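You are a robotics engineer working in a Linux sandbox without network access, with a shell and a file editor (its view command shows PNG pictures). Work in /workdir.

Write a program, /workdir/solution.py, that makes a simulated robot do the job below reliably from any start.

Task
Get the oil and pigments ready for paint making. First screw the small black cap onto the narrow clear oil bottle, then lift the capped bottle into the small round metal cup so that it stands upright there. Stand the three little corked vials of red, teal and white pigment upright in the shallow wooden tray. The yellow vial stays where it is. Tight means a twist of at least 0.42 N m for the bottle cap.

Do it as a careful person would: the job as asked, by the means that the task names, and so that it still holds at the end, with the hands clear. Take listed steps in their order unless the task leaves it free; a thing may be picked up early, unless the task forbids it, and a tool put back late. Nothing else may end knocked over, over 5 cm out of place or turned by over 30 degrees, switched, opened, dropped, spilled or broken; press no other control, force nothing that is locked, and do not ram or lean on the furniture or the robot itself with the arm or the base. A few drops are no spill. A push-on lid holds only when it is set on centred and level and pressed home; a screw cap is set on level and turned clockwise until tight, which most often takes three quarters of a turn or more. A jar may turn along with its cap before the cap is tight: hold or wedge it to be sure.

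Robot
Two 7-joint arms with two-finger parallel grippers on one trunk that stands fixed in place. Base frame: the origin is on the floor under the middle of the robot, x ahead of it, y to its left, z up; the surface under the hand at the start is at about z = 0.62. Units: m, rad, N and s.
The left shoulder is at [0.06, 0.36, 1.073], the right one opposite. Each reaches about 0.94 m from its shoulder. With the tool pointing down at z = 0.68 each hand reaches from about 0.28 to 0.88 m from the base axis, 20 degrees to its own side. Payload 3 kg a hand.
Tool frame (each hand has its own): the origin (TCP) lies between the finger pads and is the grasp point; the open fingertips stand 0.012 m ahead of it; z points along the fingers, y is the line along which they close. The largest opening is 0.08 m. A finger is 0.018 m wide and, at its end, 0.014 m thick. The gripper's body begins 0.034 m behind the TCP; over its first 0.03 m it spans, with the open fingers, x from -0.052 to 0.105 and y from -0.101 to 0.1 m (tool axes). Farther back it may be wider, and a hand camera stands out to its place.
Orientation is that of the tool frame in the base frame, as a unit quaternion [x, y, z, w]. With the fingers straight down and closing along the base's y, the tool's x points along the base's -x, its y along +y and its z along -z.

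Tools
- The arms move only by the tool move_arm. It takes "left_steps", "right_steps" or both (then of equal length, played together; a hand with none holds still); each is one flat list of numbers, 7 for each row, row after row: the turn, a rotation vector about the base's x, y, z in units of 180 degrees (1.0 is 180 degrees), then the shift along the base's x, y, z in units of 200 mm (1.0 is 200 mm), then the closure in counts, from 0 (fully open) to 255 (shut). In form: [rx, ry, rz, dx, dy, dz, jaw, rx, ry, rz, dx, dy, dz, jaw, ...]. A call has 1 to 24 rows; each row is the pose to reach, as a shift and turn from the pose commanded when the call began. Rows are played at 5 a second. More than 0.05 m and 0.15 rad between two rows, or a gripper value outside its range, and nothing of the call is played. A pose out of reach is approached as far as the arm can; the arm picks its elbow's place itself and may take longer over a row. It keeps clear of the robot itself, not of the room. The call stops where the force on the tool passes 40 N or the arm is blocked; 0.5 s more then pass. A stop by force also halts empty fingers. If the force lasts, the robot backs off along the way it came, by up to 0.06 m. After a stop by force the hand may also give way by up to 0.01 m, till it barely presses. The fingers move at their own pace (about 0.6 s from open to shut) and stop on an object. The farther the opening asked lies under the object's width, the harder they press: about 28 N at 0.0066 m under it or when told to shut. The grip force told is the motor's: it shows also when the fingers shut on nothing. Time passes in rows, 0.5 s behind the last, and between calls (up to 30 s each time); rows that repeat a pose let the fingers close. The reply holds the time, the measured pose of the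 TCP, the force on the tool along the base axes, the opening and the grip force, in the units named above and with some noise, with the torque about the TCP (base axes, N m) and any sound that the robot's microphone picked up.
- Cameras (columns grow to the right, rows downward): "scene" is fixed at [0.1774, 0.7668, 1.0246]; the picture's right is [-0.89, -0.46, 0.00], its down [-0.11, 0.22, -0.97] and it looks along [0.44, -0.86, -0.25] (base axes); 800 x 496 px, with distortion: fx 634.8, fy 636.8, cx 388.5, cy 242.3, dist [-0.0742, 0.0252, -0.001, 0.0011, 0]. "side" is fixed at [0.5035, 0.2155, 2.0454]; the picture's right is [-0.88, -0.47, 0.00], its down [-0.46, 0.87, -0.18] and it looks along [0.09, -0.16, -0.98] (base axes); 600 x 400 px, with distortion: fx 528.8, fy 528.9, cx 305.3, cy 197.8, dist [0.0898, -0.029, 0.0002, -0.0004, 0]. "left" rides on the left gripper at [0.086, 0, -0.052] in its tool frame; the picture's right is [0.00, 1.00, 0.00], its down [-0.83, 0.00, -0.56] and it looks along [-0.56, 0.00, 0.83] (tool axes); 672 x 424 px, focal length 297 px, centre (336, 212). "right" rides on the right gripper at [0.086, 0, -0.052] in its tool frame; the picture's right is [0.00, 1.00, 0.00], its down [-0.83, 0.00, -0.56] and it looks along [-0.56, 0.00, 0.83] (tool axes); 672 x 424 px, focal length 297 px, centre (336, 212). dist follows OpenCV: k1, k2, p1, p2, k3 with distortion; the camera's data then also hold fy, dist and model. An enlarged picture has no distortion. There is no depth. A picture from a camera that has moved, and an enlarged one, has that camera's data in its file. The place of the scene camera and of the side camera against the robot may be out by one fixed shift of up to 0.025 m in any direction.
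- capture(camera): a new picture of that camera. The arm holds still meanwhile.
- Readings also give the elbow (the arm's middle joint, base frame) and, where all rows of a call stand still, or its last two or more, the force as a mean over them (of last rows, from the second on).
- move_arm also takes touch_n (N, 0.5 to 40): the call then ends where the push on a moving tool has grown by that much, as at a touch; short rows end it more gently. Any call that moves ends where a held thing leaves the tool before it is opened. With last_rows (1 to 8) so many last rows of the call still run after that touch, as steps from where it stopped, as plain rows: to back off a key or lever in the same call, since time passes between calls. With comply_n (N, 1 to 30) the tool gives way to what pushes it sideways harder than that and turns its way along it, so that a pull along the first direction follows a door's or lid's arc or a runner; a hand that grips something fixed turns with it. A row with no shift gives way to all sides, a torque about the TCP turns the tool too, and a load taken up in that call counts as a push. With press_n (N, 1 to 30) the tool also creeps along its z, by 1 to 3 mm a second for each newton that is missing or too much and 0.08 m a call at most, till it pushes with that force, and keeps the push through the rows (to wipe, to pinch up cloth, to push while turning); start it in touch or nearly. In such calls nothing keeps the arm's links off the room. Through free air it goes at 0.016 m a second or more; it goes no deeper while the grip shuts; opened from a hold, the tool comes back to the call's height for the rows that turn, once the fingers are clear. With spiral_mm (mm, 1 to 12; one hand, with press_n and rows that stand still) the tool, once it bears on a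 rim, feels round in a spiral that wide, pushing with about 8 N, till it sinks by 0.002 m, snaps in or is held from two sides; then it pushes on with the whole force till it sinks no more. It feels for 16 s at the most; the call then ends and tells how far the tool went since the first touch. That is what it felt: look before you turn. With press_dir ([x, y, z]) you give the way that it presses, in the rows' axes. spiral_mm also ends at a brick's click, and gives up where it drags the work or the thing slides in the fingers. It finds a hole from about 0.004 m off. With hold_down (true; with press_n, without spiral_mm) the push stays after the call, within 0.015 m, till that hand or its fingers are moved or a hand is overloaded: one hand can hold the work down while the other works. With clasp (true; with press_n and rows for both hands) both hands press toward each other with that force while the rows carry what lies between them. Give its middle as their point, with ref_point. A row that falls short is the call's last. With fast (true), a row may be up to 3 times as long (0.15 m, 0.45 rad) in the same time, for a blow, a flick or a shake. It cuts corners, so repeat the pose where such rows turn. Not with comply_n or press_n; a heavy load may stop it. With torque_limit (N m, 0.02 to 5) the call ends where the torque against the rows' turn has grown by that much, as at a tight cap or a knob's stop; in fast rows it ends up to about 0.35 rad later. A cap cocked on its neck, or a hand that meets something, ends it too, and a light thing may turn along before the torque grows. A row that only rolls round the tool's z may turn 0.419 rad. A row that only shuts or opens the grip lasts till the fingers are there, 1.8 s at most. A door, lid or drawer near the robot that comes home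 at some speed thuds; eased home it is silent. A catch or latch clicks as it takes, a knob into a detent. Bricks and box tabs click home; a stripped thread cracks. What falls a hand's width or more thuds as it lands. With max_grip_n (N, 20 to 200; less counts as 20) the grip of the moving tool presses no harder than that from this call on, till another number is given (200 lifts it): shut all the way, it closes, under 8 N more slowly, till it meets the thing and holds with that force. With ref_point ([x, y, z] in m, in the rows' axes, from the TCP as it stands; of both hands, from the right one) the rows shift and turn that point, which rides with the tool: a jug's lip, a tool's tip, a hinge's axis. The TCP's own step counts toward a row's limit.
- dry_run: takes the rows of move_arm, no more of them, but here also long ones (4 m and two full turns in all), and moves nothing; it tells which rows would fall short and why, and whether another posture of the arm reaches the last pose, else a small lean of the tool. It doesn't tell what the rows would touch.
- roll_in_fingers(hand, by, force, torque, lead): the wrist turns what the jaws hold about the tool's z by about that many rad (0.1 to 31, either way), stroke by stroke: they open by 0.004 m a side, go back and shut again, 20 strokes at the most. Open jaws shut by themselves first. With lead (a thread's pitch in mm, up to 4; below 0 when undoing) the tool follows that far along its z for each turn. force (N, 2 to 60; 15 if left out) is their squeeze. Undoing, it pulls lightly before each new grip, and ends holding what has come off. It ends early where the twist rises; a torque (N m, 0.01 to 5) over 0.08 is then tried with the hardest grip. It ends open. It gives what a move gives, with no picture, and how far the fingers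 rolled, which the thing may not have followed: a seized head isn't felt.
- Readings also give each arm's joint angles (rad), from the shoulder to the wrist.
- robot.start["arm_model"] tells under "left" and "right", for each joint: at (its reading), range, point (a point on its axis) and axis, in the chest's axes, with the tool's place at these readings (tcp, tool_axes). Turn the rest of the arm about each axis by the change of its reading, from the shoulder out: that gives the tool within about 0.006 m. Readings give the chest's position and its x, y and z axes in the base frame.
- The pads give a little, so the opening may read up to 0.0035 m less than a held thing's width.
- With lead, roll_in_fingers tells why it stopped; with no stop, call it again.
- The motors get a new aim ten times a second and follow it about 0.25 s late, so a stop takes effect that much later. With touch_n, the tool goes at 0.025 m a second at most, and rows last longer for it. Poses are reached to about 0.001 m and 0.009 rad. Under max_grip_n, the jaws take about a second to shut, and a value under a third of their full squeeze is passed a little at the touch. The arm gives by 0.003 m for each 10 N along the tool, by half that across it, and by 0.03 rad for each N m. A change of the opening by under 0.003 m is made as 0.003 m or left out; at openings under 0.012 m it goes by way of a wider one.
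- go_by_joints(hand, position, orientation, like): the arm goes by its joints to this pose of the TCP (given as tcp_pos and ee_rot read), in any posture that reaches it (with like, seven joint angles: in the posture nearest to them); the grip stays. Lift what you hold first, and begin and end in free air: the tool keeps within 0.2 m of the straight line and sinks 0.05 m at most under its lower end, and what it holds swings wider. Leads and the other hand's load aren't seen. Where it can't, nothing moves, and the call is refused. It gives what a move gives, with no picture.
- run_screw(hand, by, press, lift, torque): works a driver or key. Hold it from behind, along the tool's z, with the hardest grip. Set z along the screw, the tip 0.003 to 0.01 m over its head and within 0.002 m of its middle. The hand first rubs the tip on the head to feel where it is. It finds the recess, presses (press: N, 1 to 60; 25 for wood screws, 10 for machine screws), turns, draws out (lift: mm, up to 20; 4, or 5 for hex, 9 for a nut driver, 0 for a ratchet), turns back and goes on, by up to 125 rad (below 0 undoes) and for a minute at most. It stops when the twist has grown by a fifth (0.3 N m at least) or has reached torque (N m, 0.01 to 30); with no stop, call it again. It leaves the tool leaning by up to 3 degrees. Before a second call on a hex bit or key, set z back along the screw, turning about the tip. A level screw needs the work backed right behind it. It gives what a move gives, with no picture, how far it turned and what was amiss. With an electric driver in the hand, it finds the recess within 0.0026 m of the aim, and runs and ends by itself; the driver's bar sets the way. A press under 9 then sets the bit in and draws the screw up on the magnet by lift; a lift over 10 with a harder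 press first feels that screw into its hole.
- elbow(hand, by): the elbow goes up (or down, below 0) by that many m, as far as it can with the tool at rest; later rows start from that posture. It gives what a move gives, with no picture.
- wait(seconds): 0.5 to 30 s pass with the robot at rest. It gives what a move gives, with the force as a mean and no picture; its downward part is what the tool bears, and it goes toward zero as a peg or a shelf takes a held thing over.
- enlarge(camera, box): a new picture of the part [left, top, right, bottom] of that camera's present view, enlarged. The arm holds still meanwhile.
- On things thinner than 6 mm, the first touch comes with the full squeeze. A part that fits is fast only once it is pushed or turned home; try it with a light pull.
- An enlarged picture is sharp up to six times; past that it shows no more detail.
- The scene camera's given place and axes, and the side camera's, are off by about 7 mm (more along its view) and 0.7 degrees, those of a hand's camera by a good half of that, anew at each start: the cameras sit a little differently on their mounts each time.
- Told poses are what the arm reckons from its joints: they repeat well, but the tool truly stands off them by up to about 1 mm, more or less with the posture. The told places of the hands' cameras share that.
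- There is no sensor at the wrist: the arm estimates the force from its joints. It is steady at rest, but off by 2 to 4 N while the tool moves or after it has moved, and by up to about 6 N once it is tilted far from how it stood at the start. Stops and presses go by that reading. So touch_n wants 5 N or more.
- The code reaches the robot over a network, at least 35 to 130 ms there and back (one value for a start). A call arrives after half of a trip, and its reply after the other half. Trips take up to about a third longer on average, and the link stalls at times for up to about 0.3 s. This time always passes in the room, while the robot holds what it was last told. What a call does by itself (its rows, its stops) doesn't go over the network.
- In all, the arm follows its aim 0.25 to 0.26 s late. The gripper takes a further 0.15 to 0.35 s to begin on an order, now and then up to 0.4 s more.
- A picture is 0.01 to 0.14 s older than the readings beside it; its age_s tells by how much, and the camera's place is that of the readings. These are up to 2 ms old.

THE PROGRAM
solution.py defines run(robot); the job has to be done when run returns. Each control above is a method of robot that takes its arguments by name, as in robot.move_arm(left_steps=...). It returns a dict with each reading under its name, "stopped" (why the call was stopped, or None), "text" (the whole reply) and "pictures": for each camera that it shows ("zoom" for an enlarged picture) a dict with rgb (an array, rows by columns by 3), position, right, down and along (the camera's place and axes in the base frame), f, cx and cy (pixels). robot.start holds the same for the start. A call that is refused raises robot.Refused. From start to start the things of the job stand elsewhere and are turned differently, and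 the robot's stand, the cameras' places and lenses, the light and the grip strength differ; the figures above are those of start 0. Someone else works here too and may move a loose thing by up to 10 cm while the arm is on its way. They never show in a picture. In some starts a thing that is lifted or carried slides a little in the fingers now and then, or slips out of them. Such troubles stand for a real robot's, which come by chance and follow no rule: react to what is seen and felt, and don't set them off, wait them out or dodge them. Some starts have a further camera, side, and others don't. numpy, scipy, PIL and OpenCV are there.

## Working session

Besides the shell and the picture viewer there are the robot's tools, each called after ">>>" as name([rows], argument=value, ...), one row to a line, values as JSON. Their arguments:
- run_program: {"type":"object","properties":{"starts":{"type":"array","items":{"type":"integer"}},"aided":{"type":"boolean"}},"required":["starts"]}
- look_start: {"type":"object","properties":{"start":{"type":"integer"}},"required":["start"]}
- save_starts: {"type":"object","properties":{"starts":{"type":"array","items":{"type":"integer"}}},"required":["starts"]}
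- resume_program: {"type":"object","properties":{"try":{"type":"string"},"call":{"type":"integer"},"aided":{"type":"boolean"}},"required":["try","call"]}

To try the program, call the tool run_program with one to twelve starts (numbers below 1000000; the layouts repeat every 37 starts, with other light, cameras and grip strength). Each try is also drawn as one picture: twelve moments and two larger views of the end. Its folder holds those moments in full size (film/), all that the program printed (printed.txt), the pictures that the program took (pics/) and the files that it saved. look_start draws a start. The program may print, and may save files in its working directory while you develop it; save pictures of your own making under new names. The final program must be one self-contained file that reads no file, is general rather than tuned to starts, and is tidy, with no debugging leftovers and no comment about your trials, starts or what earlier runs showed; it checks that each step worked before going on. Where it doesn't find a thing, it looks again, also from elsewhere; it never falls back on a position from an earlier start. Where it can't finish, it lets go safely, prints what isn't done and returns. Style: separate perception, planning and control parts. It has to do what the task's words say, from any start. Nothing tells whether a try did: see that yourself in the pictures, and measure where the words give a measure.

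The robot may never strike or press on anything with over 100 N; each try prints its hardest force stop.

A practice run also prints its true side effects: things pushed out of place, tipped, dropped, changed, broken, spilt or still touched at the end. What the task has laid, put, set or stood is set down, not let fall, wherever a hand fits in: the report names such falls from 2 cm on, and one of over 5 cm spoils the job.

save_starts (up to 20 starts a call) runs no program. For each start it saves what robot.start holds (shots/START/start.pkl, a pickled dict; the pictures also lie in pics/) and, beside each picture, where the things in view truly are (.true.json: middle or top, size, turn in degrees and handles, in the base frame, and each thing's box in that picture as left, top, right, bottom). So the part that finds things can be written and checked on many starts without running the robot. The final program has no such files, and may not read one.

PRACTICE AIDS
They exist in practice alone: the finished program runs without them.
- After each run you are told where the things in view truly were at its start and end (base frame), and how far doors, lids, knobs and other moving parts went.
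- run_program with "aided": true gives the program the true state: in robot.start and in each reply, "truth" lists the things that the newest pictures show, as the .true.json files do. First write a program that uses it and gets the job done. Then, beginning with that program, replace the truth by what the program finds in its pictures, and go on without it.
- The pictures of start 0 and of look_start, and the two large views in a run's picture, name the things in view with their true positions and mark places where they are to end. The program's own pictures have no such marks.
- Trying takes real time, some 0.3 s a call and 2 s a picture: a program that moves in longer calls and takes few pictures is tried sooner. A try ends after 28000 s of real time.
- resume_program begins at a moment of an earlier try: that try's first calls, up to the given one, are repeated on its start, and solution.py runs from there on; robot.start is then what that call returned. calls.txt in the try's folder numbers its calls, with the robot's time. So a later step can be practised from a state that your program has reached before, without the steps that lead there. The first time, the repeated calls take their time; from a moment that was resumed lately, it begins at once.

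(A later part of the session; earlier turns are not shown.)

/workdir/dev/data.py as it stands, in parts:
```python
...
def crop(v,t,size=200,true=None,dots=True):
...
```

View /workdir/pics/end034.png

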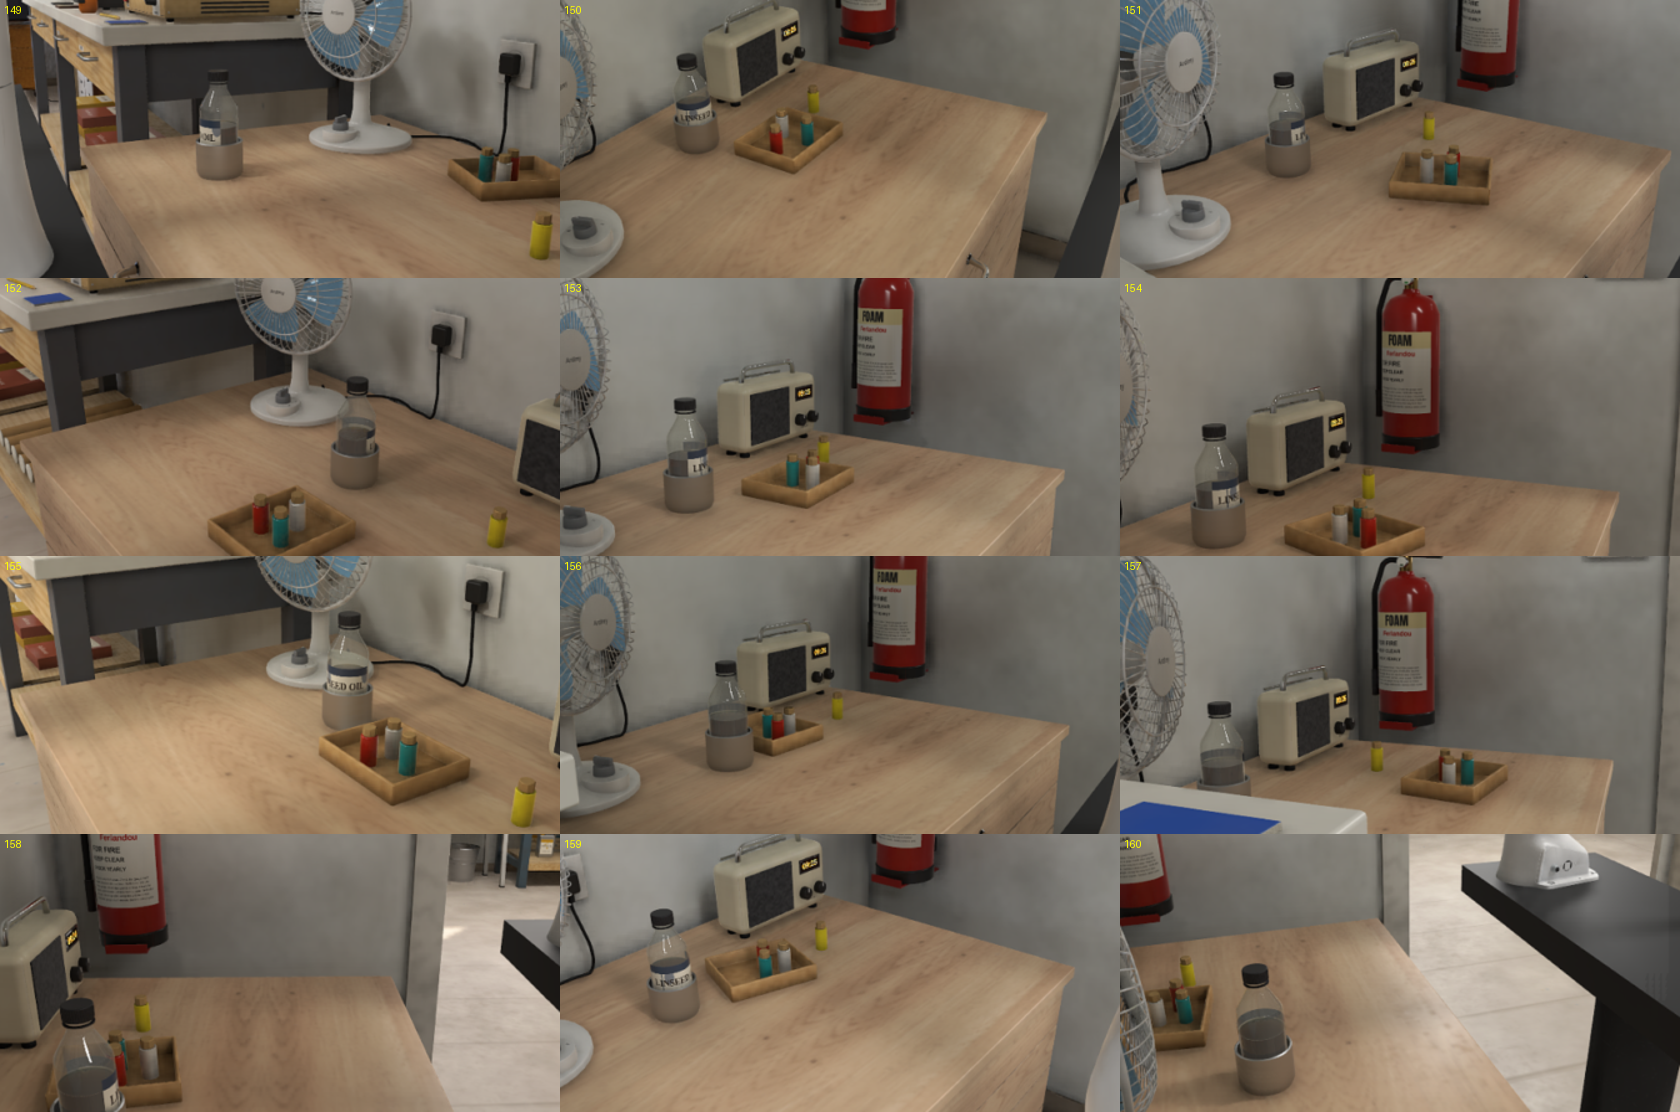

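>>> run_program(starts=[172,173,174,175,176,177,178,179,180,181,183,185])

```text
start 172: the program ran to its end; ended at 364 s after 202 calls; force stops 0; side effects: none; picture: runs/035_start172/film.png
truly, at the start (base frame, m): linseed oil bottle middle [0.564, 0.477, 0.704], turned -132.0 degrees; medium cup middle [0.906, 0.093, 0.65], turned -18.0 degrees; pigment vial middle [0.505, 0.154, 0.648], turned 23.0 degrees; vial tray middle [0.612, -0.154, 0.635], turned 50.0 degrees; pigment vial middle [0.534, 0.022, 0.648], turned -45.0 degrees; pigment vial middle [0.848, -0.032, 0.648], turned 47.0 degrees; blue paint swatch middle [0.493, 0.71, 0.852], turned -90.0 degrees; desk fan vanes middle [0.855, 0.357, 0.885], turned to 0.0 degrees (shut 0.0, open 180.0)
truly, at the end (base frame, m): linseed oil bottle middle [0.905, 0.092, 0.712], turned 138.0 degrees; medium cup middle [0.906, 0.093, 0.65], turned -18.0 degrees; pigment vial middle [0.613, -0.173, 0.653], turned -9.0 degrees; vial tray middle [0.612, -0.154, 0.635], turned 50.0 degrees; pigment vial middle [0.581, -0.148, 0.653], turned -76.0 degrees; pigment vial middle [0.63, -0.132, 0.653], turned -99.0 degrees; track light switch middle [0.426, -0.734, 1.1], turned to -7.0 degrees (shut -7.0, open 7.0); studio light switch middle [0.38, -0.734, 1.1], turned to 7.0 degrees (shut -7.0, open 7.0); wet room light switch middle [0.334, -0.734, 1.1], turned to 7.0 degrees (shut -7.0, open 7.0); blue paint swatch middle [0.493, 0.71, 0.852], turned -90.0 degrees
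truly, parts that move: desk fan vanes turns from 0 (shut) to 180 (open) degrees: 0 at the start, 0 to 0 on the way, 0 at the end; track light switch turns from -7 (shut) to 7 (open) degrees: -7 at the start, -7 to -7 on the way, -7 at the end; studio light switch turns from -7 (shut) to 7 (open) degrees: 7 at the start, 7 to 7 on the way, 7 at the end; wet room light switch turns from -7 (shut) to 7 (open) degrees: 7 at the start, 7 to 7 on the way, 7 at the end; top plan chest drawer slides from 0 (shut) to 613 (open) mm: 0 at the start, 0 to 0 on the way, 0 at the end; desk fan speed dial turns from 0 (shut) to 120 (open) degrees: 0 at the start, 0 to 0 on the way, 0 at the end; second plan chest drawer slides from 0 (shut) to 613 (open) mm: 0 at the start, 0 to 0 on the way, 0 at the end; third plan chest drawer slides from 0 (shut) to 613 (open) mm: 0 at the start, 0 to 0 on the way, 0 at the end
Trouble: the white has slid and hangs by its cork

start 173: the program ran to its end; ended at 312 s after 191 calls; force stops 0; side effects: none; picture: runs/035_start173/film.png
truly, at the start (base frame, m): linseed oil bottle middle [0.47, 0.226, 0.704], turned -165.0 degrees; medium cup middle [0.872, 0.02, 0.65], turned -159.0 degrees; pigment vial middle [0.478, -0.034, 0.648], turned 153.0 degrees; vial tray middle [0.74, -0.11, 0.635], turned 90.0 degrees; pigment vial middle [0.632, -0.072, 0.648], turned 174.0 degrees; pigment vial middle [0.585, -0.457, 0.648], turned -61.0 degrees; desk fan vanes middle [0.855, 0.257, 0.885], turned to 0.0 degrees (shut 0.0, open 180.0); blue paint swatch middle [0.493, 0.61, 0.852], turned -90.0 degrees; bottle cap middle [0.61, 0.06, 0.628], turned 0.0 degrees; pigment vial middle [0.79, -0.3, 0.648], turned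 0.0 degrees; desk fan speed dial middle [0.829, 0.248, 0.667], turned to 0.0 degrees (shut 0.0, open 120.0); desk fan middle [0.895, 0.272, 0.819], turned -70.0 degrees; light box dimmer dial middle [0.566, 0.67, 0.895], turned to 0.0 degrees (shut 0.0, open 120.0)
truly, at the end (base frame, m): linseed oil bottle middle [0.871, 0.018, 0.712], turned 131.0 degrees; medium cup middle [0.872, 0.02, 0.65], turned -159.0 degrees; pigment vial middle [0.74, -0.082, 0.653], turned -161.0 degrees; vial tray middle [0.74, -0.11, 0.635], turned 90.0 degrees; pigment vial middle [0.712, -0.124, 0.653], turned 175.0 degrees; pigment vial middle [0.754, -0.138, 0.653], turned -61.0 degrees; blue paint swatch middle [0.493, 0.61, 0.852], turned -90.0 degrees; light box dimmer dial middle [0.566, 0.67, 0.895], turned to 0.0 degrees (shut 0.0, open 120.0)
truly, parts that move: desk fan vanes turns from 0 (shut) to 180 (open) degrees: 0 at the start, 0 to 0 on the way, 0 at the end; desk fan speed dial turns from 0 (shut) to 120 (open) degrees: 0 at the start, 0 to 0 on the way, 0 at the end; light box dimmer dial turns from 0 (shut) to 120 (open) degrees: 0 at the start, 0 to 0 on the way, 0 at the end; top plan chest drawer slides from 0 (shut) to 613 (open) mm: 0 at the start, 0 to 0 on the way, 0 at the end; second plan chest drawer slides from 0 (shut) to 613 (open) mm: 0 at the start, 0 to 0 on the way, 0 at the end; third plan chest drawer slides from 0 (shut) to 613 (open) mm: 0 at the start, 0 to 0 on the way, 0 at the end; fourth plan chest drawer slides from 0 (shut) to 613 (open) mm: 0 at the start, 0 to 0 on the way, 0 at the end; radio volume knob turns from 0 (shut) to 270 (open) degrees: 0 at the start, 0 to 0 on the way, 0 at the end

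start 174: the program ran to its end; ended at 338 s after 186 calls; force stops 0; side effects: none; picture: runs/035_start174/film.png
truly, at the start (base frame, m): linseed oil bottle middle [0.528, 0.222, 0.704], turned 38.0 degrees; medium cup middle [0.873, 0.036, 0.65], turned 144.0 degrees; pigment vial middle [0.57, -0.166, 0.648], turned 125.0 degrees; vial tray middle [0.818, -0.112, 0.635], turned -174.0 degrees; pigment vial middle [0.527, -0.117, 0.648], turned 88.0 degrees; pigment vial middle [0.61, -0.502, 0.648], turned 40.0 degrees; desk fan vanes middle [0.855, 0.257, 0.885], turned to 0.0 degrees (shut 0.0, open 180.0); bottle cap middle [0.61, 0.06, 0.628], turned 0.0 degrees; desk fan speed dial middle [0.829, 0.248, 0.667], turned to 0.0 degrees (shut 0.0, open 120.0); desk fan middle [0.895, 0.272, 0.819], turned -70.0 degrees
truly, at the end (base frame, m): linseed oil bottle middle [0.871, 0.035, 0.712], turned 20.0 degrees; medium cup middle [0.872, 0.036, 0.65], turned 144.0 degrees; pigment vial middle [0.806, -0.141, 0.653], turned 94.0 degrees; vial tray middle [0.818, -0.112, 0.635], turned -174.0 degrees; pigment vial middle [0.776, -0.13, 0.653], turned 89.0 degrees; pigment vial middle [0.787, -0.085, 0.653], turned 176.0 degrees; blue paint swatch middle [0.493, 0.61, 0.852], turned -90.0 degrees; light box dimmer dial middle [0.566, 0.67, 0.895], turned to 0.0 degrees (shut 0.0, open 120.0)
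truly, parts that move: desk fan vanes turns from 0 (shut) to 180 (open) degrees: 0 at the start, 0 to 0 on the way, 0 at the end; desk fan speed dial turns from 0 (shut) to 120 (open) degrees: 0 at the start, 0 to 0 on the way, 0 at the end; light box dimmer dial turns from 0 (shut) to 120 (open) degrees: 0 at the start, 0 to 0 on the way, 0 at the end; top plan chest drawer slides from 0 (shut) to 613 (open) mm: 0 at the start, 0 to 0 on the way, 0 at the end; second plan chest drawer slides from 0 (shut) to 613 (open) mm: 0 at the start, 0 to 0 on the way, 0 at the end; third plan chest drawer slides from 0 (shut) to 613 (open) mm: 0 at the start, 0 to 0 on the way, 0 at the end; fourth plan chest drawer slides from 0 (shut) to 613 (open) mm: 0 at the start, 0 to 0 on the way, 0 at the end; radio volume knob turns from 0 (shut) to 270 (open) degrees: 0 at the start, 0 to 0 on the way, 0 at the end

start 175: the program ran to its end; ended at 305 s after 172 calls; force stops 0; side effects: none; picture: runs/035_start175/film.png
truly, at the start (base frame, m): linseed oil bottle middle [0.635, 0.439, 0.704], turned -58.0 degrees; medium cup middle [0.75, 0.16, 0.65], turned 0.0 degrees; pigment vial middle [0.52, -0.064, 0.648], turned -53.0 degrees; vial tray middle [0.854, 0.031, 0.635], turned -6.0 degrees; pigment vial middle [0.731, -0.006, 0.648], turned 73.0 degrees; pigment vial middle [0.746, -0.243, 0.648], turned -138.0 degrees; desk fan vanes middle [0.855, 0.357, 0.885], turned to 0.0 degrees (shut 0.0, open 180.0); pigment vial middle [0.79, -0.2, 0.648], turned 0.0 degrees; bottle cap middle [0.61, 0.16, 0.628], turned 0.0 degrees; desk fan speed dial middle [0.829, 0.348, 0.667], turned to 0.0 degrees (shut 0.0, open 120.0); desk fan middle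 [0.895, 0.372, 0.819], turned -70.0 degrees; top plan chest drawer middle [0.649, 0.07, 0.532], slid to 0.0 (shut 0.0, open 0.613); blue paint swatch middle [0.493, 0.71, 0.852], turned -90.0 degrees; radio volume knob middle [0.921, -0.302, 0.676], turned to 0.0 degrees (shut 0.0, open 270.0); radio middle [0.972, -0.25, 0.716], turned -90.0 degrees
truly, at the end (base frame, m): linseed oil bottle middle [0.752, 0.158, 0.712], turned -75.0 degrees; medium cup middle [0.75, 0.16, 0.65], turned 0.0 degrees; pigment vial middle [0.812, 0.051, 0.653], turned -37.0 degrees; vial tray middle [0.854, 0.031, 0.635], turned -6.0 degrees; pigment vial middle [0.824, 0.021, 0.653], turned 58.0 degrees; pigment vial middle [0.807, -0.007, 0.653], turned -137.0 degrees; blue paint swatch middle [0.493, 0.71, 0.852], turned -90.0 degrees
truly, parts that move: desk fan vanes turns from 0 (shut) to 180 (open) degrees: 0 at the start, 0 to 0 on the way, 0 at the end; desk fan speed dial turns from 0 (shut) to 120 (open) degrees: 0 at the start, 0 to 0 on the way, 0 at the end; top plan chest drawer slides from 0 (shut) to 613 (open) mm: 0 at the start, 0 to 0 on the way, 0 at the end; radio volume knob turns from 0 (shut) to 270 (open) degrees: 0 at the start, 0 to 0 on the way, 0 at the end; light box dimmer dial turns from 0 (shut) to 120 (open) degrees: 0 at the start, 0 to 0 on the way, 0 at the end; second plan chest drawer slides from 0 (shut) to 613 (open) mm: 0 at the start, 0 to 0 on the way, 0 at the end; third plan chest drawer slides from 0 (shut) to 613 (open) mm: 0 at the start, 0 to 0 on the way, 0 at the end; fourth plan chest drawer slides from 0 (shut) to 613 (open) mm: 0 at the start, 0 to 0 on the way, 0 at the end

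start 176: the program ran to its end; ended at 358 s after 201 calls; force stops 0; side effects: none; picture: runs/035_start176/film.png
truly, at the start (base frame, m): linseed oil bottle middle [0.625, 0.259, 0.704], turned -162.0 degrees; medium cup middle [0.831, 0.097, 0.65], turned 96.0 degrees; pigment vial middle [0.484, -0.242, 0.648], turned -170.0 degrees; vial tray middle [0.773, -0.061, 0.635], turned 23.0 degrees; pigment vial middle [0.506, 0.038, 0.648], turned 167.0 degrees; pigment vial middle [0.561, -0.074, 0.648], turned -55.0 degrees; desk fan vanes middle [0.805, 0.307, 0.885], turned to 0.0 degrees (shut 0.0, open 180.0); pigment vial middle [0.74, -0.25, 0.648], turned 0.0 degrees; radio middle [0.922, -0.3, 0.716], turned -90.0 degrees; bottle cap middle [0.56, 0.11, 0.628], turned 0.0 degrees; radio volume knob middle [0.871, -0.352, 0.676], turned to 0.0 degrees (shut 0.0, open 270.0); desk fan middle [0.845, 0.322, 0.819], turned -70.0 degrees; desk fan speed dial middle [0.779, 0.298, 0.667], turned to 0.0 degrees (shut 0.0, open 120.0); radio tuning knob middle [0.871, -0.399, 0.676], turned to 0.0 degrees (shut 0.0, open 270.0)
truly, at the end (base frame, m): linseed oil bottle middle [0.83, 0.096, 0.712], turned -171.0 degrees; medium cup middle [0.831, 0.097, 0.65], turned 96.0 degrees; pigment vial middle [0.728, -0.065, 0.653], turned -171.0 degrees; vial tray middle [0.773, -0.061, 0.635], turned 23.0 degrees; pigment vial middle [0.771, -0.095, 0.653], turned 151.0 degrees; pigment vial middle [0.779, -0.046, 0.653], turned -56.0 degrees; blue paint swatch middle [0.443, 0.66, 0.852], turned -90.0 degrees; desk fan vanes middle [0.805, 0.307, 0.885], turned to 0.0 degrees (shut 0.0, open 180.0)
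truly, parts that move: desk fan vanes turns from 0 (shut) to 180 (open) degrees: 0 at the start, 0 to 0 on the way, 0 at the end; radio volume knob turns from 0 (shut) to 270 (open) degrees: 0 at the start, 0 to 0 on the way, 0 at the end; desk fan speed dial turns from 0 (shut) to 120 (open) degrees: 0 at the start, 0 to 0 on the way, 0 at the end; radio tuning knob turns from 0 (shut) to 270 (open) degrees: 0 at the start, 0 to 0 on the way, 0 at the end; top plan chest drawer slides from 0 (shut) to 613 (open) mm: 0 at the start, 0 to 0 on the way, 0 at the end; second plan chest drawer slides from 0 (shut) to 613 (open) mm: 0 at the start, 0 to 0 on the way, 0 at the end; light box dimmer dial turns from 0 (shut) to 120 (open) degrees: 0 at the start, 0 to 0 on the way, 0 at the end; third plan chest drawer slides from 0 (shut) to 613 (open) mm: 0 at the start, 0 to 0 on the way, 0 at the end

start 177: the program ran to its end; ended at 342 s after 180 calls; force stops 0; side effects: none; picture: runs/035_start177/film.png
truly, at the start (base frame, m): linseed oil bottle middle [0.676, 0.281, 0.704], turned 117.0 degrees; medium cup middle [0.75, 0.11, 0.65], turned 0.0 degrees; pigment vial middle [0.433, -0.152, 0.648], turned 71.0 degrees; vial tray middle [0.831, -0.059, 0.635], turned 164.0 degrees; pigment vial middle [0.551, 0.058, 0.648], turned 166.0 degrees; pigment vial middle [0.615, -0.065, 0.648], turned 79.0 degrees; pigment vial middle [0.79, -0.25, 0.648], turned 0.0 degrees; desk fan vanes middle [0.855, 0.307, 0.885], turned to 0.0 degrees (shut 0.0, open 180.0); bottle cap middle [0.61, 0.11, 0.628], turned 0.0 degrees; radio middle [0.972, -0.3, 0.716], turned -90.0 degrees; radio volume knob middle [0.921, -0.352, 0.676], turned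 to 0.0 degrees (shut 0.0, open 270.0)
truly, at the end (base frame, m): linseed oil bottle middle [0.75, 0.11, 0.712], turned 115.0 degrees; medium cup middle [0.75, 0.11, 0.65], turned 0.0 degrees; pigment vial middle [0.795, -0.078, 0.653], turned 10.0 degrees; vial tray middle [0.831, -0.059, 0.635], turned 164.0 degrees; pigment vial middle [0.79, -0.047, 0.653], turned 122.0 degrees; pigment vial middle [0.831, -0.059, 0.653], turned 109.0 degrees; track light switch middle [0.426, -0.784, 1.1], turned to -7.0 degrees (shut -7.0, open 7.0); studio light switch middle [0.38, -0.784, 1.1], turned to 7.0 degrees (shut -7.0, open 7.0)
truly, parts that move: desk fan vanes turns from 0 (shut) to 180 (open) degrees: 0 at the start, 0 to 0 on the way, 0 at the end; radio volume knob turns from 0 (shut) to 270 (open) degrees: 0 at the start, 0 to 0 on the way, 0 at the end; track light switch turns from -7 (shut) to 7 (open) degrees: -7 at the start, -7 to -7 on the way, -7 at the end; studio light switch turns from -7 (shut) to 7 (open) degrees: 7 at the start, 7 to 7 on the way, 7 at the end; desk fan speed dial turns from 0 (shut) to 120 (open) degrees: 0 at the start, 0 to 0 on the way, 0 at the end; top plan chest drawer slides from 0 (shut) to 613 (open) mm: 0 at the start, 0 to 0 on the way, 0 at the end; second plan chest drawer slides from 0 (shut) to 613 (open) mm: 0 at the start, 0 to 0 on the way, 0 at the end; light box dimmer dial turns from 0 (shut) to 120 (open) degrees: 0 at the start, 0 to 0 on the way, 0 at the end

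start 178: the program ran to its end; ended at 318 s after 185 calls; force stops 0; side effects: none; picture: runs/035_start178/film.png
truly, at the start (base frame, m): linseed oil bottle middle [0.579, 0.402, 0.704], turned -153.0 degrees; medium cup middle [0.601, 0.25, 0.65], turned 123.0 degrees; pigment vial middle [0.637, -0.199, 0.648], turned -72.0 degrees; vial tray middle [0.834, -0.004, 0.635], turned -150.0 degrees; pigment vial middle [0.746, -0.228, 0.648], turned 46.0 degrees; pigment vial middle [0.654, -0.076, 0.648], turned -96.0 degrees; desk fan vanes middle [0.855, 0.357, 0.885], turned to 0.0 degrees (shut 0.0, open 180.0); pigment vial middle [0.79, -0.2, 0.648], turned 0.0 degrees; radio volume knob middle [0.921, -0.302, 0.676], turned to 0.0 degrees (shut 0.0, open 270.0); bottle cap middle [0.61, 0.16, 0.628], turned 0.0 degrees; blue paint swatch middle [0.493, 0.71, 0.852], turned -90.0 degrees; radio tuning knob middle [0.921, -0.349, 0.676], turned to 0.0 degrees (shut 0.0, open 270.0); radio middle [0.972, -0.25, 0.716], turned -90.0 degrees; desk fan speed dial middle [0.829, 0.348, 0.667], turned to 0.0 degrees (shut 0.0, open 120.0); desk fan middle [0.895, 0.372, 0.819], turned -70.0 degrees
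truly, at the end (base frame, m): linseed oil bottle middle [0.602, 0.25, 0.712], turned -175.0 degrees; medium cup middle [0.601, 0.25, 0.65], turned 123.0 degrees; pigment vial middle [0.819, 0.02, 0.653], turned -71.0 degrees; vial tray middle [0.834, -0.004, 0.635], turned -150.0 degrees; pigment vial middle [0.785, -0.034, 0.653], turned 64.0 degrees; pigment vial middle [0.816, -0.031, 0.653], turned -80.0 degrees; bottle cap middle [0.602, 0.25, 0.792], turned 45.0 degrees; track light switch middle [0.426, -0.734, 1.1], turned to -7.0 degrees (shut -7.0, open 7.0); studio light switch middle [0.38, -0.734, 1.1], turned to 7.0 degrees (shut -7.0, open 7.0); wet room light switch middle [0.334, -0.734, 1.1], turned to 7.0 degrees (shut -7.0, open 7.0); blue paint swatch middle [0.493, 0.71, 0.852], turned -90.0 degrees
truly, parts that move: desk fan vanes turns from 0 (shut) to 180 (open) degrees: 0 at the start, 0 to 0 on the way, 0 at the end; radio volume knob turns from 0 (shut) to 270 (open) degrees: 0 at the start, 0 to 0 on the way, 0 at the end; radio tuning knob turns from 0 (shut) to 270 (open) degrees: 0 at the start, 0 to 0 on the way, 0 at the end; desk fan speed dial turns from 0 (shut) to 120 (open) degrees: 0 at the start, 0 to 0 on the way, 0 at the end; track light switch turns from -7 (shut) to 7 (open) degrees: -7 at the start, -7 to -7 on the way, -7 at the end; studio light switch turns from -7 (shut) to 7 (open) degrees: 7 at the start, 7 to 7 on the way, 7 at the end; wet room light switch turns from -7 (shut) to 7 (open) degrees: 7 at the start, 7 to 7 on the way, 7 at the end; top plan chest drawer slides from 0 (shut) to 613 (open) mm: 0 at the start, 0 to 0 on the way, 0 at the end

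start 179: the program ran to its end; ended at 307 s after 184 calls; force stops 0; side effects: none; picture: runs/035_start179/film.png
truly, at the start (base frame, m): linseed oil bottle middle [0.686, 0.453, 0.704], turned 15.0 degrees; medium cup middle [0.648, 0.275, 0.65], turned 65.0 degrees; pigment vial middle [0.537, -0.043, 0.648], turned -86.0 degrees; vial tray middle [0.778, -0.011, 0.635], turned -25.0 degrees; pigment vial middle [0.467, -0.079, 0.648], turned -101.0 degrees; pigment vial middle [0.573, -0.281, 0.648], turned 68.0 degrees; blue paint swatch middle [0.493, 0.71, 0.852], turned -90.0 degrees; light box dimmer dial middle [0.566, 0.77, 0.895], turned to 0.0 degrees (shut 0.0, open 120.0); drawing pencil middle [0.498, 0.91, 0.854], turned -85.0 degrees; bottle cap middle [0.61, 0.16, 0.628], turned 0.0 degrees
truly, at the end (base frame, m): linseed oil bottle middle [0.647, 0.273, 0.712], turned -15.0 degrees; medium cup middle [0.648, 0.275, 0.65], turned 65.0 degrees; pigment vial middle [0.782, 0.001, 0.653], turned -115.0 degrees; vial tray middle [0.778, -0.011, 0.635], turned -25.0 degrees; pigment vial middle [0.779, -0.043, 0.653], turned -118.0 degrees; pigment vial middle [0.74, 0.006, 0.653], turned 99.0 degrees; bottle cap middle [0.647, 0.273, 0.792], turned 115.0 degrees; blue paint swatch middle [0.493, 0.71, 0.852], turned -90.0 degrees
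truly, parts that move: light box dimmer dial turns from 0 (shut) to 120 (open) degrees: 0 at the start, 0 to 0 on the way, 0 at the end; desk fan vanes turns from 0 (shut) to 180 (open) degrees: 0 at the start, 0 to 0 on the way, 0 at the end; top plan chest drawer slides from 0 (shut) to 613 (open) mm: 0 at the start, 0 to 0 on the way, 0 at the end; desk fan speed dial turns from 0 (shut) to 120 (open) degrees: 0 at the start, 0 to 0 on the way, 0 at the end; second plan chest drawer slides from 0 (shut) to 613 (open) mm: 0 at the start, 0 to 0 on the way, 0 at the end; third plan chest drawer slides from 0 (shut) to 613 (open) mm: 0 at the start, 0 to 0 on the way, 0 at the end; fourth plan chest drawer slides from 0 (shut) to 613 (open) mm: 0 at the start, 0 to 0 on the way, 0 at the end; radio volume knob turns from 0 (shut) to 270 (open) degrees: 0 at the start, 0 to 0 on the way, 0 at the end

start 180: the program ran to its end; ended at 381 s after 209 calls; force stops 0; side effects: none; picture: runs/035_start180/film.png
truly, at the start (base frame, m): linseed oil bottle middle [0.544, 0.297, 0.704], turned 38.0 degrees; medium cup middle [0.634, 0.025, 0.65], turned 48.0 degrees; pigment vial middle [0.726, 0.152, 0.648], turned 15.0 degrees; vial tray middle [0.826, -0.112, 0.635], turned 101.0 degrees; pigment vial middle [0.456, -0.089, 0.648], turned 158.0 degrees; pigment vial middle [0.57, -0.406, 0.648], turned 177.0 degrees; bottle cap middle [0.66, 0.11, 0.628], turned 0.0 degrees; blue paint swatch middle [0.543, 0.66, 0.852], turned -90.0 degrees; desk fan vanes middle [0.905, 0.307, 0.885], turned to 0.0 degrees (shut 0.0, open 180.0)
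truly, at the end (base frame, m): linseed oil bottle middle [0.633, 0.024, 0.712], turned 20.0 degrees; medium cup middle [0.634, 0.025, 0.65], turned 48.0 degrees; pigment vial middle [0.816, -0.143, 0.653], turned -74.0 degrees; vial tray middle [0.826, -0.112, 0.635], turned 101.0 degrees; pigment vial middle [0.841, -0.109, 0.653], turned -112.0 degrees; pigment vial middle [0.795, -0.104, 0.653], turned -124.0 degrees; blue paint swatch middle [0.543, 0.66, 0.852], turned -90.0 degrees; studio light switch middle [0.43, -0.784, 1.1], turned to 7.0 degrees (shut -7.0, open 7.0); wet room light switch middle [0.384, -0.784, 1.1], turned to 7.0 degrees (shut -7.0, open 7.0); track light switch middle [0.476, -0.784, 1.1], turned to -7.0 degrees (shut -7.0, open 7.0)
truly, parts that move: desk fan vanes turns from 0 (shut) to 180 (open) degrees: 0 at the start, 0 to 0 on the way, 0 at the end; studio light switch turns from -7 (shut) to 7 (open) degrees: 7 at the start, 7 to 7 on the way, 7 at the end; wet room light switch turns from -7 (shut) to 7 (open) degrees: 7 at the start, 7 to 7 on the way, 7 at the end; track light switch turns from -7 (shut) to 7 (open) degrees: -7 at the start, -7 to -7 on the way, -7 at the end; desk fan speed dial turns from 0 (shut) to 120 (open) degrees: 0 at the start, 0 to 0 on the way, 0 at the end; top plan chest drawer slides from 0 (shut) to 613 (open) mm: 0 at the start, 0 to 0 on the way, 0 at the end; second plan chest drawer slides from 0 (shut) to 613 (open) mm: 0 at the start, 0 to 0 on the way, 0 at the end; third plan chest drawer slides from 0 (shut) to 613 (open) mm: 0 at the start, 0 to 0 on the way, 0 at the end

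start 181: the program ran to its end; ended at 297 s after 180 calls; force stops 0; side effects: none; picture: runs/035_start181/film.png
truly, at the start (base frame, m): linseed oil bottle middle [0.524, 0.239, 0.704], turned 117.0 degrees; medium cup middle [0.679, 0.24, 0.65], turned 15.0 degrees; pigment vial middle [0.559, -0.2, 0.648], turned -120.0 degrees; vial tray middle [0.77, 0.001, 0.635], turned -66.0 degrees; pigment vial middle [0.845, -0.177, 0.648], turned -122.0 degrees; pigment vial middle [0.73, -0.287, 0.648], turned -175.0 degrees; pigment vial middle [0.79, -0.25, 0.648], turned 0.0 degrees; desk fan vanes middle [0.855, 0.307, 0.885], turned to 0.0 degrees (shut 0.0, open 180.0); blue paint swatch middle [0.493, 0.66, 0.852], turned -90.0 degrees; radio volume knob middle [0.921, -0.352, 0.676], turned to 0.0 degrees (shut 0.0, open 270.0); radio middle [0.972, -0.3, 0.716], turned -90.0 degrees; radio tuning knob middle [0.921, -0.399, 0.676], turned to 0.0 degrees (shut 0.0, open 270.0); bottle cap middle [0.61, 0.11, 0.628], turned 0.0 degrees; light box dimmer dial middle [0.566, 0.72, 0.895], turned to 0.0 degrees (shut 0.0, open 120.0); top plan chest drawer middle [0.649, 0.02, 0.532], slid to 0.0 (shut 0.0, open 0.613)
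truly, at the end (base frame, m): linseed oil bottle middle [0.676, 0.239, 0.712], turned 86.0 degrees; medium cup middle [0.679, 0.24, 0.65], turned 15.0 degrees; pigment vial middle [0.752, 0.04, 0.653], turned -104.0 degrees; vial tray middle [0.77, 0.001, 0.635], turned -66.0 degrees; pigment vial middle [0.788, -0.006, 0.653], turned -108.0 degrees; pigment vial middle [0.749, -0.024, 0.653], turned -176.0 degrees; bottle cap middle [0.676, 0.239, 0.791], turned 75.0 degrees; blue paint swatch middle [0.493, 0.66, 0.852], turned -90.0 degrees; light box dimmer dial middle [0.566, 0.72, 0.895], turned to 0.0 degrees (shut 0.0, open 120.0)
truly, parts that move: desk fan vanes turns from 0 (shut) to 180 (open) degrees: 0 at the start, 0 to 0 on the way, 0 at the end; radio volume knob turns from 0 (shut) to 270 (open) degrees: 0 at the start, 0 to 0 on the way, 0 at the end; radio tuning knob turns from 0 (shut) to 270 (open) degrees: 0 at the start, 0 to 0 on the way, 0 at the end; light box dimmer dial turns from 0 (shut) to 120 (open) degrees: 0 at the start, 0 to 0 on the way, 0 at the end; top plan chest drawer slides from 0 (shut) to 613 (open) mm: 0 at the start, 0 to 0 on the way, 0 at the end; desk fan speed dial turns from 0 (shut) to 120 (open) degrees: 0 at the start, 0 to 0 on the way, 0 at the end; second plan chest drawer slides from 0 (shut) to 613 (open) mm: 0 at the start, 0 to 0 on the way, 0 at the end; third plan chest drawer slides from 0 (shut) to 613 (open) mm: 0 at the start, 0 to 0 on the way, 0 at the end

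start 183: the program ran to its end; ended at 329 s after 193 calls; force stops 0; side effects: none; picture: runs/035_start183/film.png
truly, at the start (base frame, m): linseed oil bottle middle [0.68, 0.326, 0.704], turned 82.0 degrees; medium cup middle [0.75, 0.11, 0.65], turned 0.0 degrees; pigment vial middle [0.844, -0.004, 0.648], turned -151.0 degrees; vial tray middle [0.662, -0.054, 0.635], turned 2.0 degrees; pigment vial middle [0.677, -0.175, 0.648], turned 143.0 degrees; pigment vial middle [0.687, -0.299, 0.648], turned 104.0 degrees; blue paint swatch middle [0.493, 0.66, 0.852], turned -90.0 degrees; light box dimmer dial middle [0.566, 0.72, 0.895], turned to 0.0 degrees (shut 0.0, open 120.0); drawing pencil middle [0.498, 0.86, 0.854], turned -85.0 degrees; light box power switch middle [0.572, 1.02, 0.9], turned to -7.0 degrees (shut -7.0, open 7.0); light box middle [0.748, 0.86, 0.891], turned -90.0 degrees; tape drawer middle [0.635, 0.926, 0.729], slid to 0.0 (shut 0.0, open 0.335); pigment vial middle [0.79, -0.25, 0.648], turned 0.0 degrees
truly, at the end (base frame, m): linseed oil bottle middle [0.748, 0.112, 0.712], turned 19.0 degrees; medium cup middle [0.75, 0.11, 0.65], turned 0.0 degrees; pigment vial middle [0.704, -0.054, 0.653], turned -180.0 degrees; vial tray middle [0.662, -0.054, 0.635], turned 2.0 degrees; pigment vial middle [0.648, -0.082, 0.653], turned 160.0 degrees; pigment vial middle [0.647, -0.025, 0.653], turned 120.0 degrees; blue paint swatch middle [0.493, 0.66, 0.852], turned -90.0 degrees; light box dimmer dial middle [0.566, 0.72, 0.895], turned to 0.0 degrees (shut 0.0, open 120.0)
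truly, parts that move: light box dimmer dial turns from 0 (shut) to 120 (open) degrees: 0 at the start, 0 to 0 on the way, 0 at the end; light box power switch turns from -7 (shut) to 7 (open) degrees: -7 at the start, -7 to -7 on the way, -7 at the end; tape drawer slides from 0 (shut) to 335 (open) mm: 0 at the start, 0 to 0 on the way, 0 at the end; desk fan vanes turns from 0 (shut) to 180 (open) degrees: 0 at the start, 0 to 0 on the way, 0 at the end; desk fan speed dial turns from 0 (shut) to 120 (open) degrees: 0 at the start, 0 to 0 on the way, 0 at the end; top plan chest drawer slides from 0 (shut) to 613 (open) mm: 0 at the start, 0 to 0 on the way, 0 at the end; second plan chest drawer slides from 0 (shut) to 613 (open) mm: 0 at the start, 0 to 0 on the way, 0 at the end; third plan chest drawer slides from 0 (shut) to 613 (open) mm: 0 at the start, 0 to 0 on the way, 0 at the end

start 185: the program ran to its end; ended at 319 s after 188 calls; force stops 0; side effects: none; picture: runs/035_start185/film.png
truly, at the start (base frame, m): linseed oil bottle middle [0.584, 0.334, 0.704], turned -26.0 degrees; medium cup middle [0.698, 0.042, 0.65], turned -111.0 degrees; pigment vial middle [0.504, -0.081, 0.648], turned -100.0 degrees; vial tray middle [0.89, -0.088, 0.635], turned 92.0 degrees; pigment vial middle [0.761, -0.191, 0.648], turned -97.0 degrees; pigment vial middle [0.561, -0.278, 0.648], turned 154.0 degrees; desk fan vanes middle [0.855, 0.257, 0.885], turned to 0.0 degrees (shut 0.0, open 180.0); desk fan middle [0.895, 0.272, 0.819], turned -70.0 degrees; desk fan speed dial middle [0.829, 0.248, 0.667], turned to 0.0 degrees (shut 0.0, open 120.0); bottle cap middle [0.61, 0.06, 0.628], turned 0.0 degrees; pigment vial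 middle [0.79, -0.3, 0.648], turned 0.0 degrees
truly, at the end (base frame, m): linseed oil bottle middle [0.698, 0.042, 0.712], turned -50.0 degrees; medium cup middle [0.698, 0.042, 0.65], turned -111.0 degrees; pigment vial middle [0.849, -0.148, 0.653], turned -160.0 degrees; vial tray middle [0.89, -0.088, 0.635], turned 92.0 degrees; pigment vial middle [0.862, -0.103, 0.653], turned -67.0 degrees; pigment vial middle [0.847, -0.06, 0.653], turned -145.0 degrees
truly, parts that move: desk fan vanes turns from 0 (shut) to 180 (open) degrees: 0 at the start, 0 to 0 on the way, 0 at the end; desk fan speed dial turns from 0 (shut) to 120 (open) degrees: 0 at the start, 0 to 0 on the way, 0 at the end; top plan chest drawer slides from 0 (shut) to 613 (open) mm: 0 at the start, 0 to 0 on the way, 0 at the end; second plan chest drawer slides from 0 (shut) to 613 (open) mm: 0 at the start, 0 to 0 on the way, 0 at the end; third plan chest drawer slides from 0 (shut) to 613 (open) mm: 0 at the start, 0 to 0 on the way, 0 at the end; fourth plan chest drawer slides from 0 (shut) to 613 (open) mm: 0 at the start, 0 to 0 on the way, 0 at the end; radio volume knob turns from 0 (shut) to 270 (open) degrees: 0 at the start, 0 to 0 on the way, 0 at the end; radio tuning knob turns from 0 (shut) to 270 (open) degrees: 0 at the start, 0 to 0 on the way, 0 at the end
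```

```bash
cd /workdir; for d in runs/035_start*; do echo "$d: $(cat $d/printed.txt | tr '\n' '|')"; done
python3 - <<'E'
import glob
from PIL import Image,ImageDraw
ims=[]
for d in sorted(glob.glob('runs/035_start*')):
    f=sorted(glob.glob(d+'/film/11_*'))[0]
    im=Image.open(f).convert('RGB')
    w,h=im.size
    im=im.crop((int(w*.06),int(h*.22),int(w*.94),int(h*.92))).resize((560,278))
    ImageDraw.Draw(im).text((4,4),d[-3:],fill=(255,255,0))
    ims.append(im)
M=Image.new('RGB',(560*3,278*4))
for i,im in enumerate(ims): M.paste(im,(560*(i%3),278*(i//3)))
M.save('pics/end035.png')
E
cmp solution.py runs/035_start185/solution.py && cmp solution.py runs/034_start149/solution.py && echo same; grep -n "#" solution.py | grep -v "====" | head -40
```

```text
runs/035_start172: Trouble: the white has slid and hangs by its cork|
runs/035_start173: 
runs/035_start174: 
runs/035_start175: 
runs/035_start176: 
runs/035_start177: 
runs/035_start178: 
runs/035_start179: 
runs/035_start180: 
runs/035_start181: 
runs/035_start183: 
runs/035_start185: 
same
17:# The things and the bench
181:# Perception: pictures and the cameras' mounts
350:# Perception: fitting the things' outlines to the pictures
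562:# Perception: the bench, and keeping track of the things on it
762:# Planning: kinematics and clearances
1009:# Planning: grips, routes and places
1525:# Control: moves
1636:# Control: skills
1667:    # ---- looking
1736:    # ---- getting about
1778:    # ---- picking and placing
1947:    # ---- the cap
2010:# Control: the job
```

View /workdir/pics/end035.png

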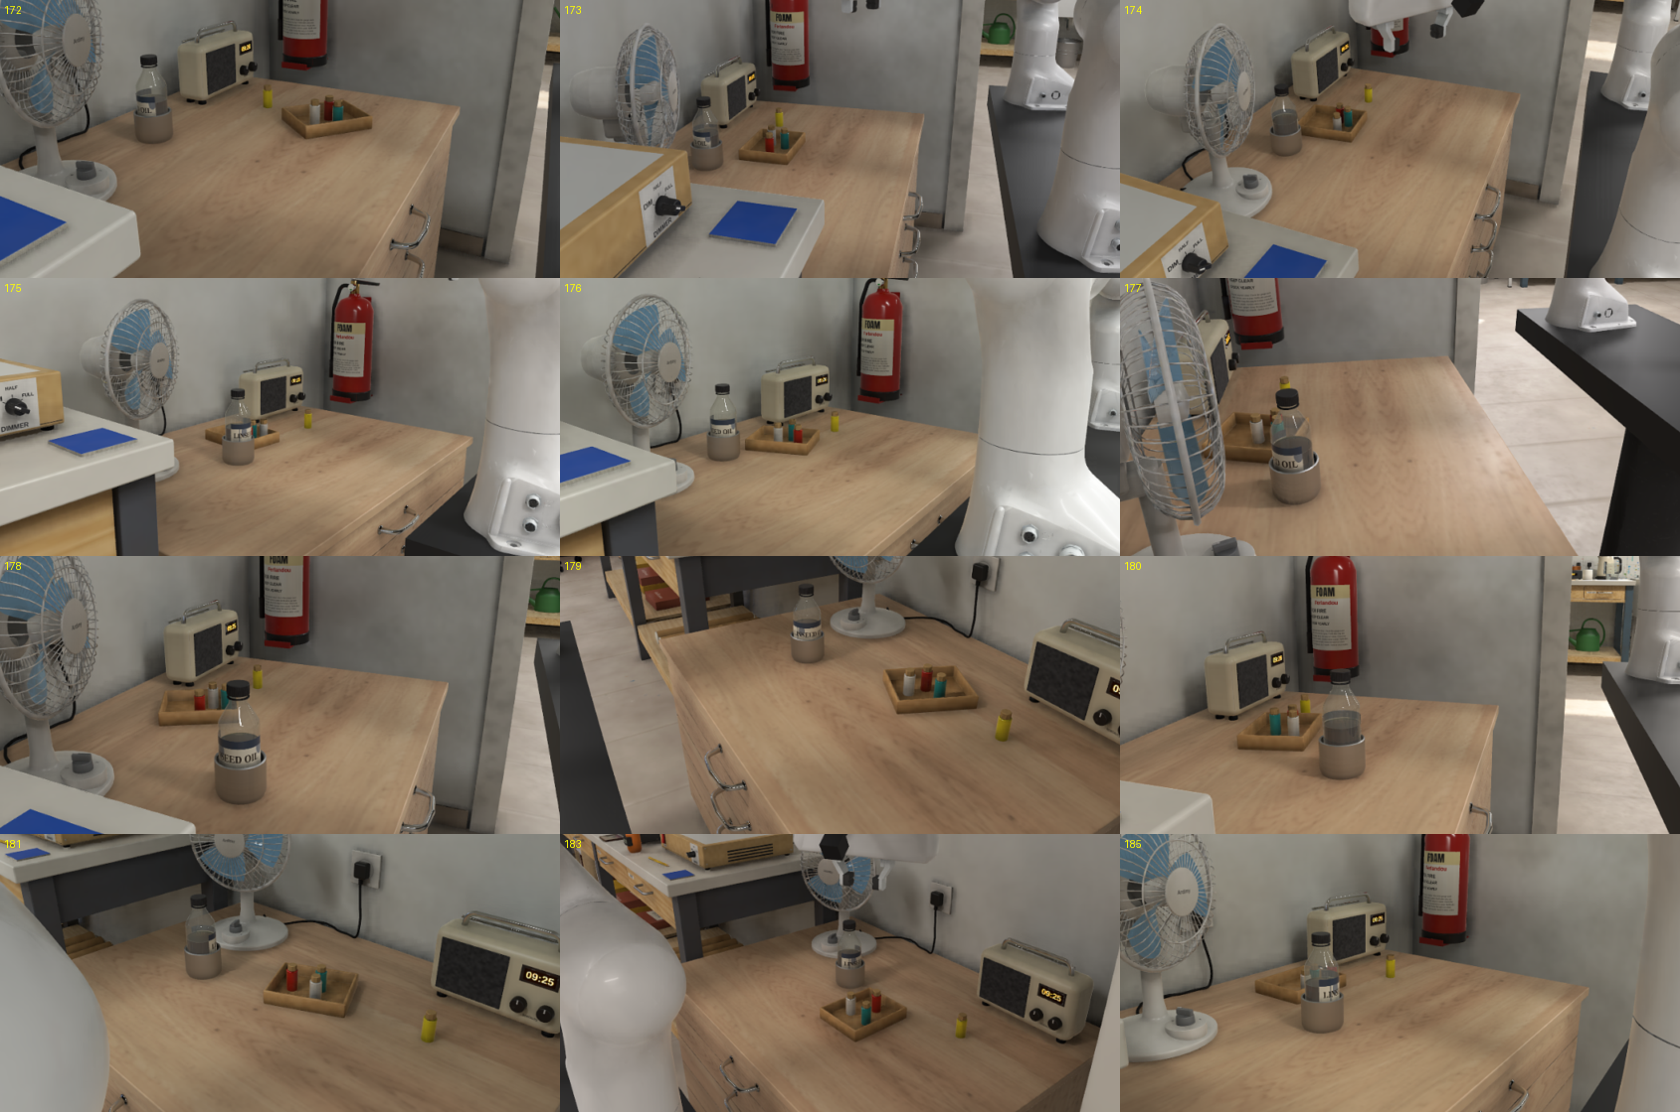

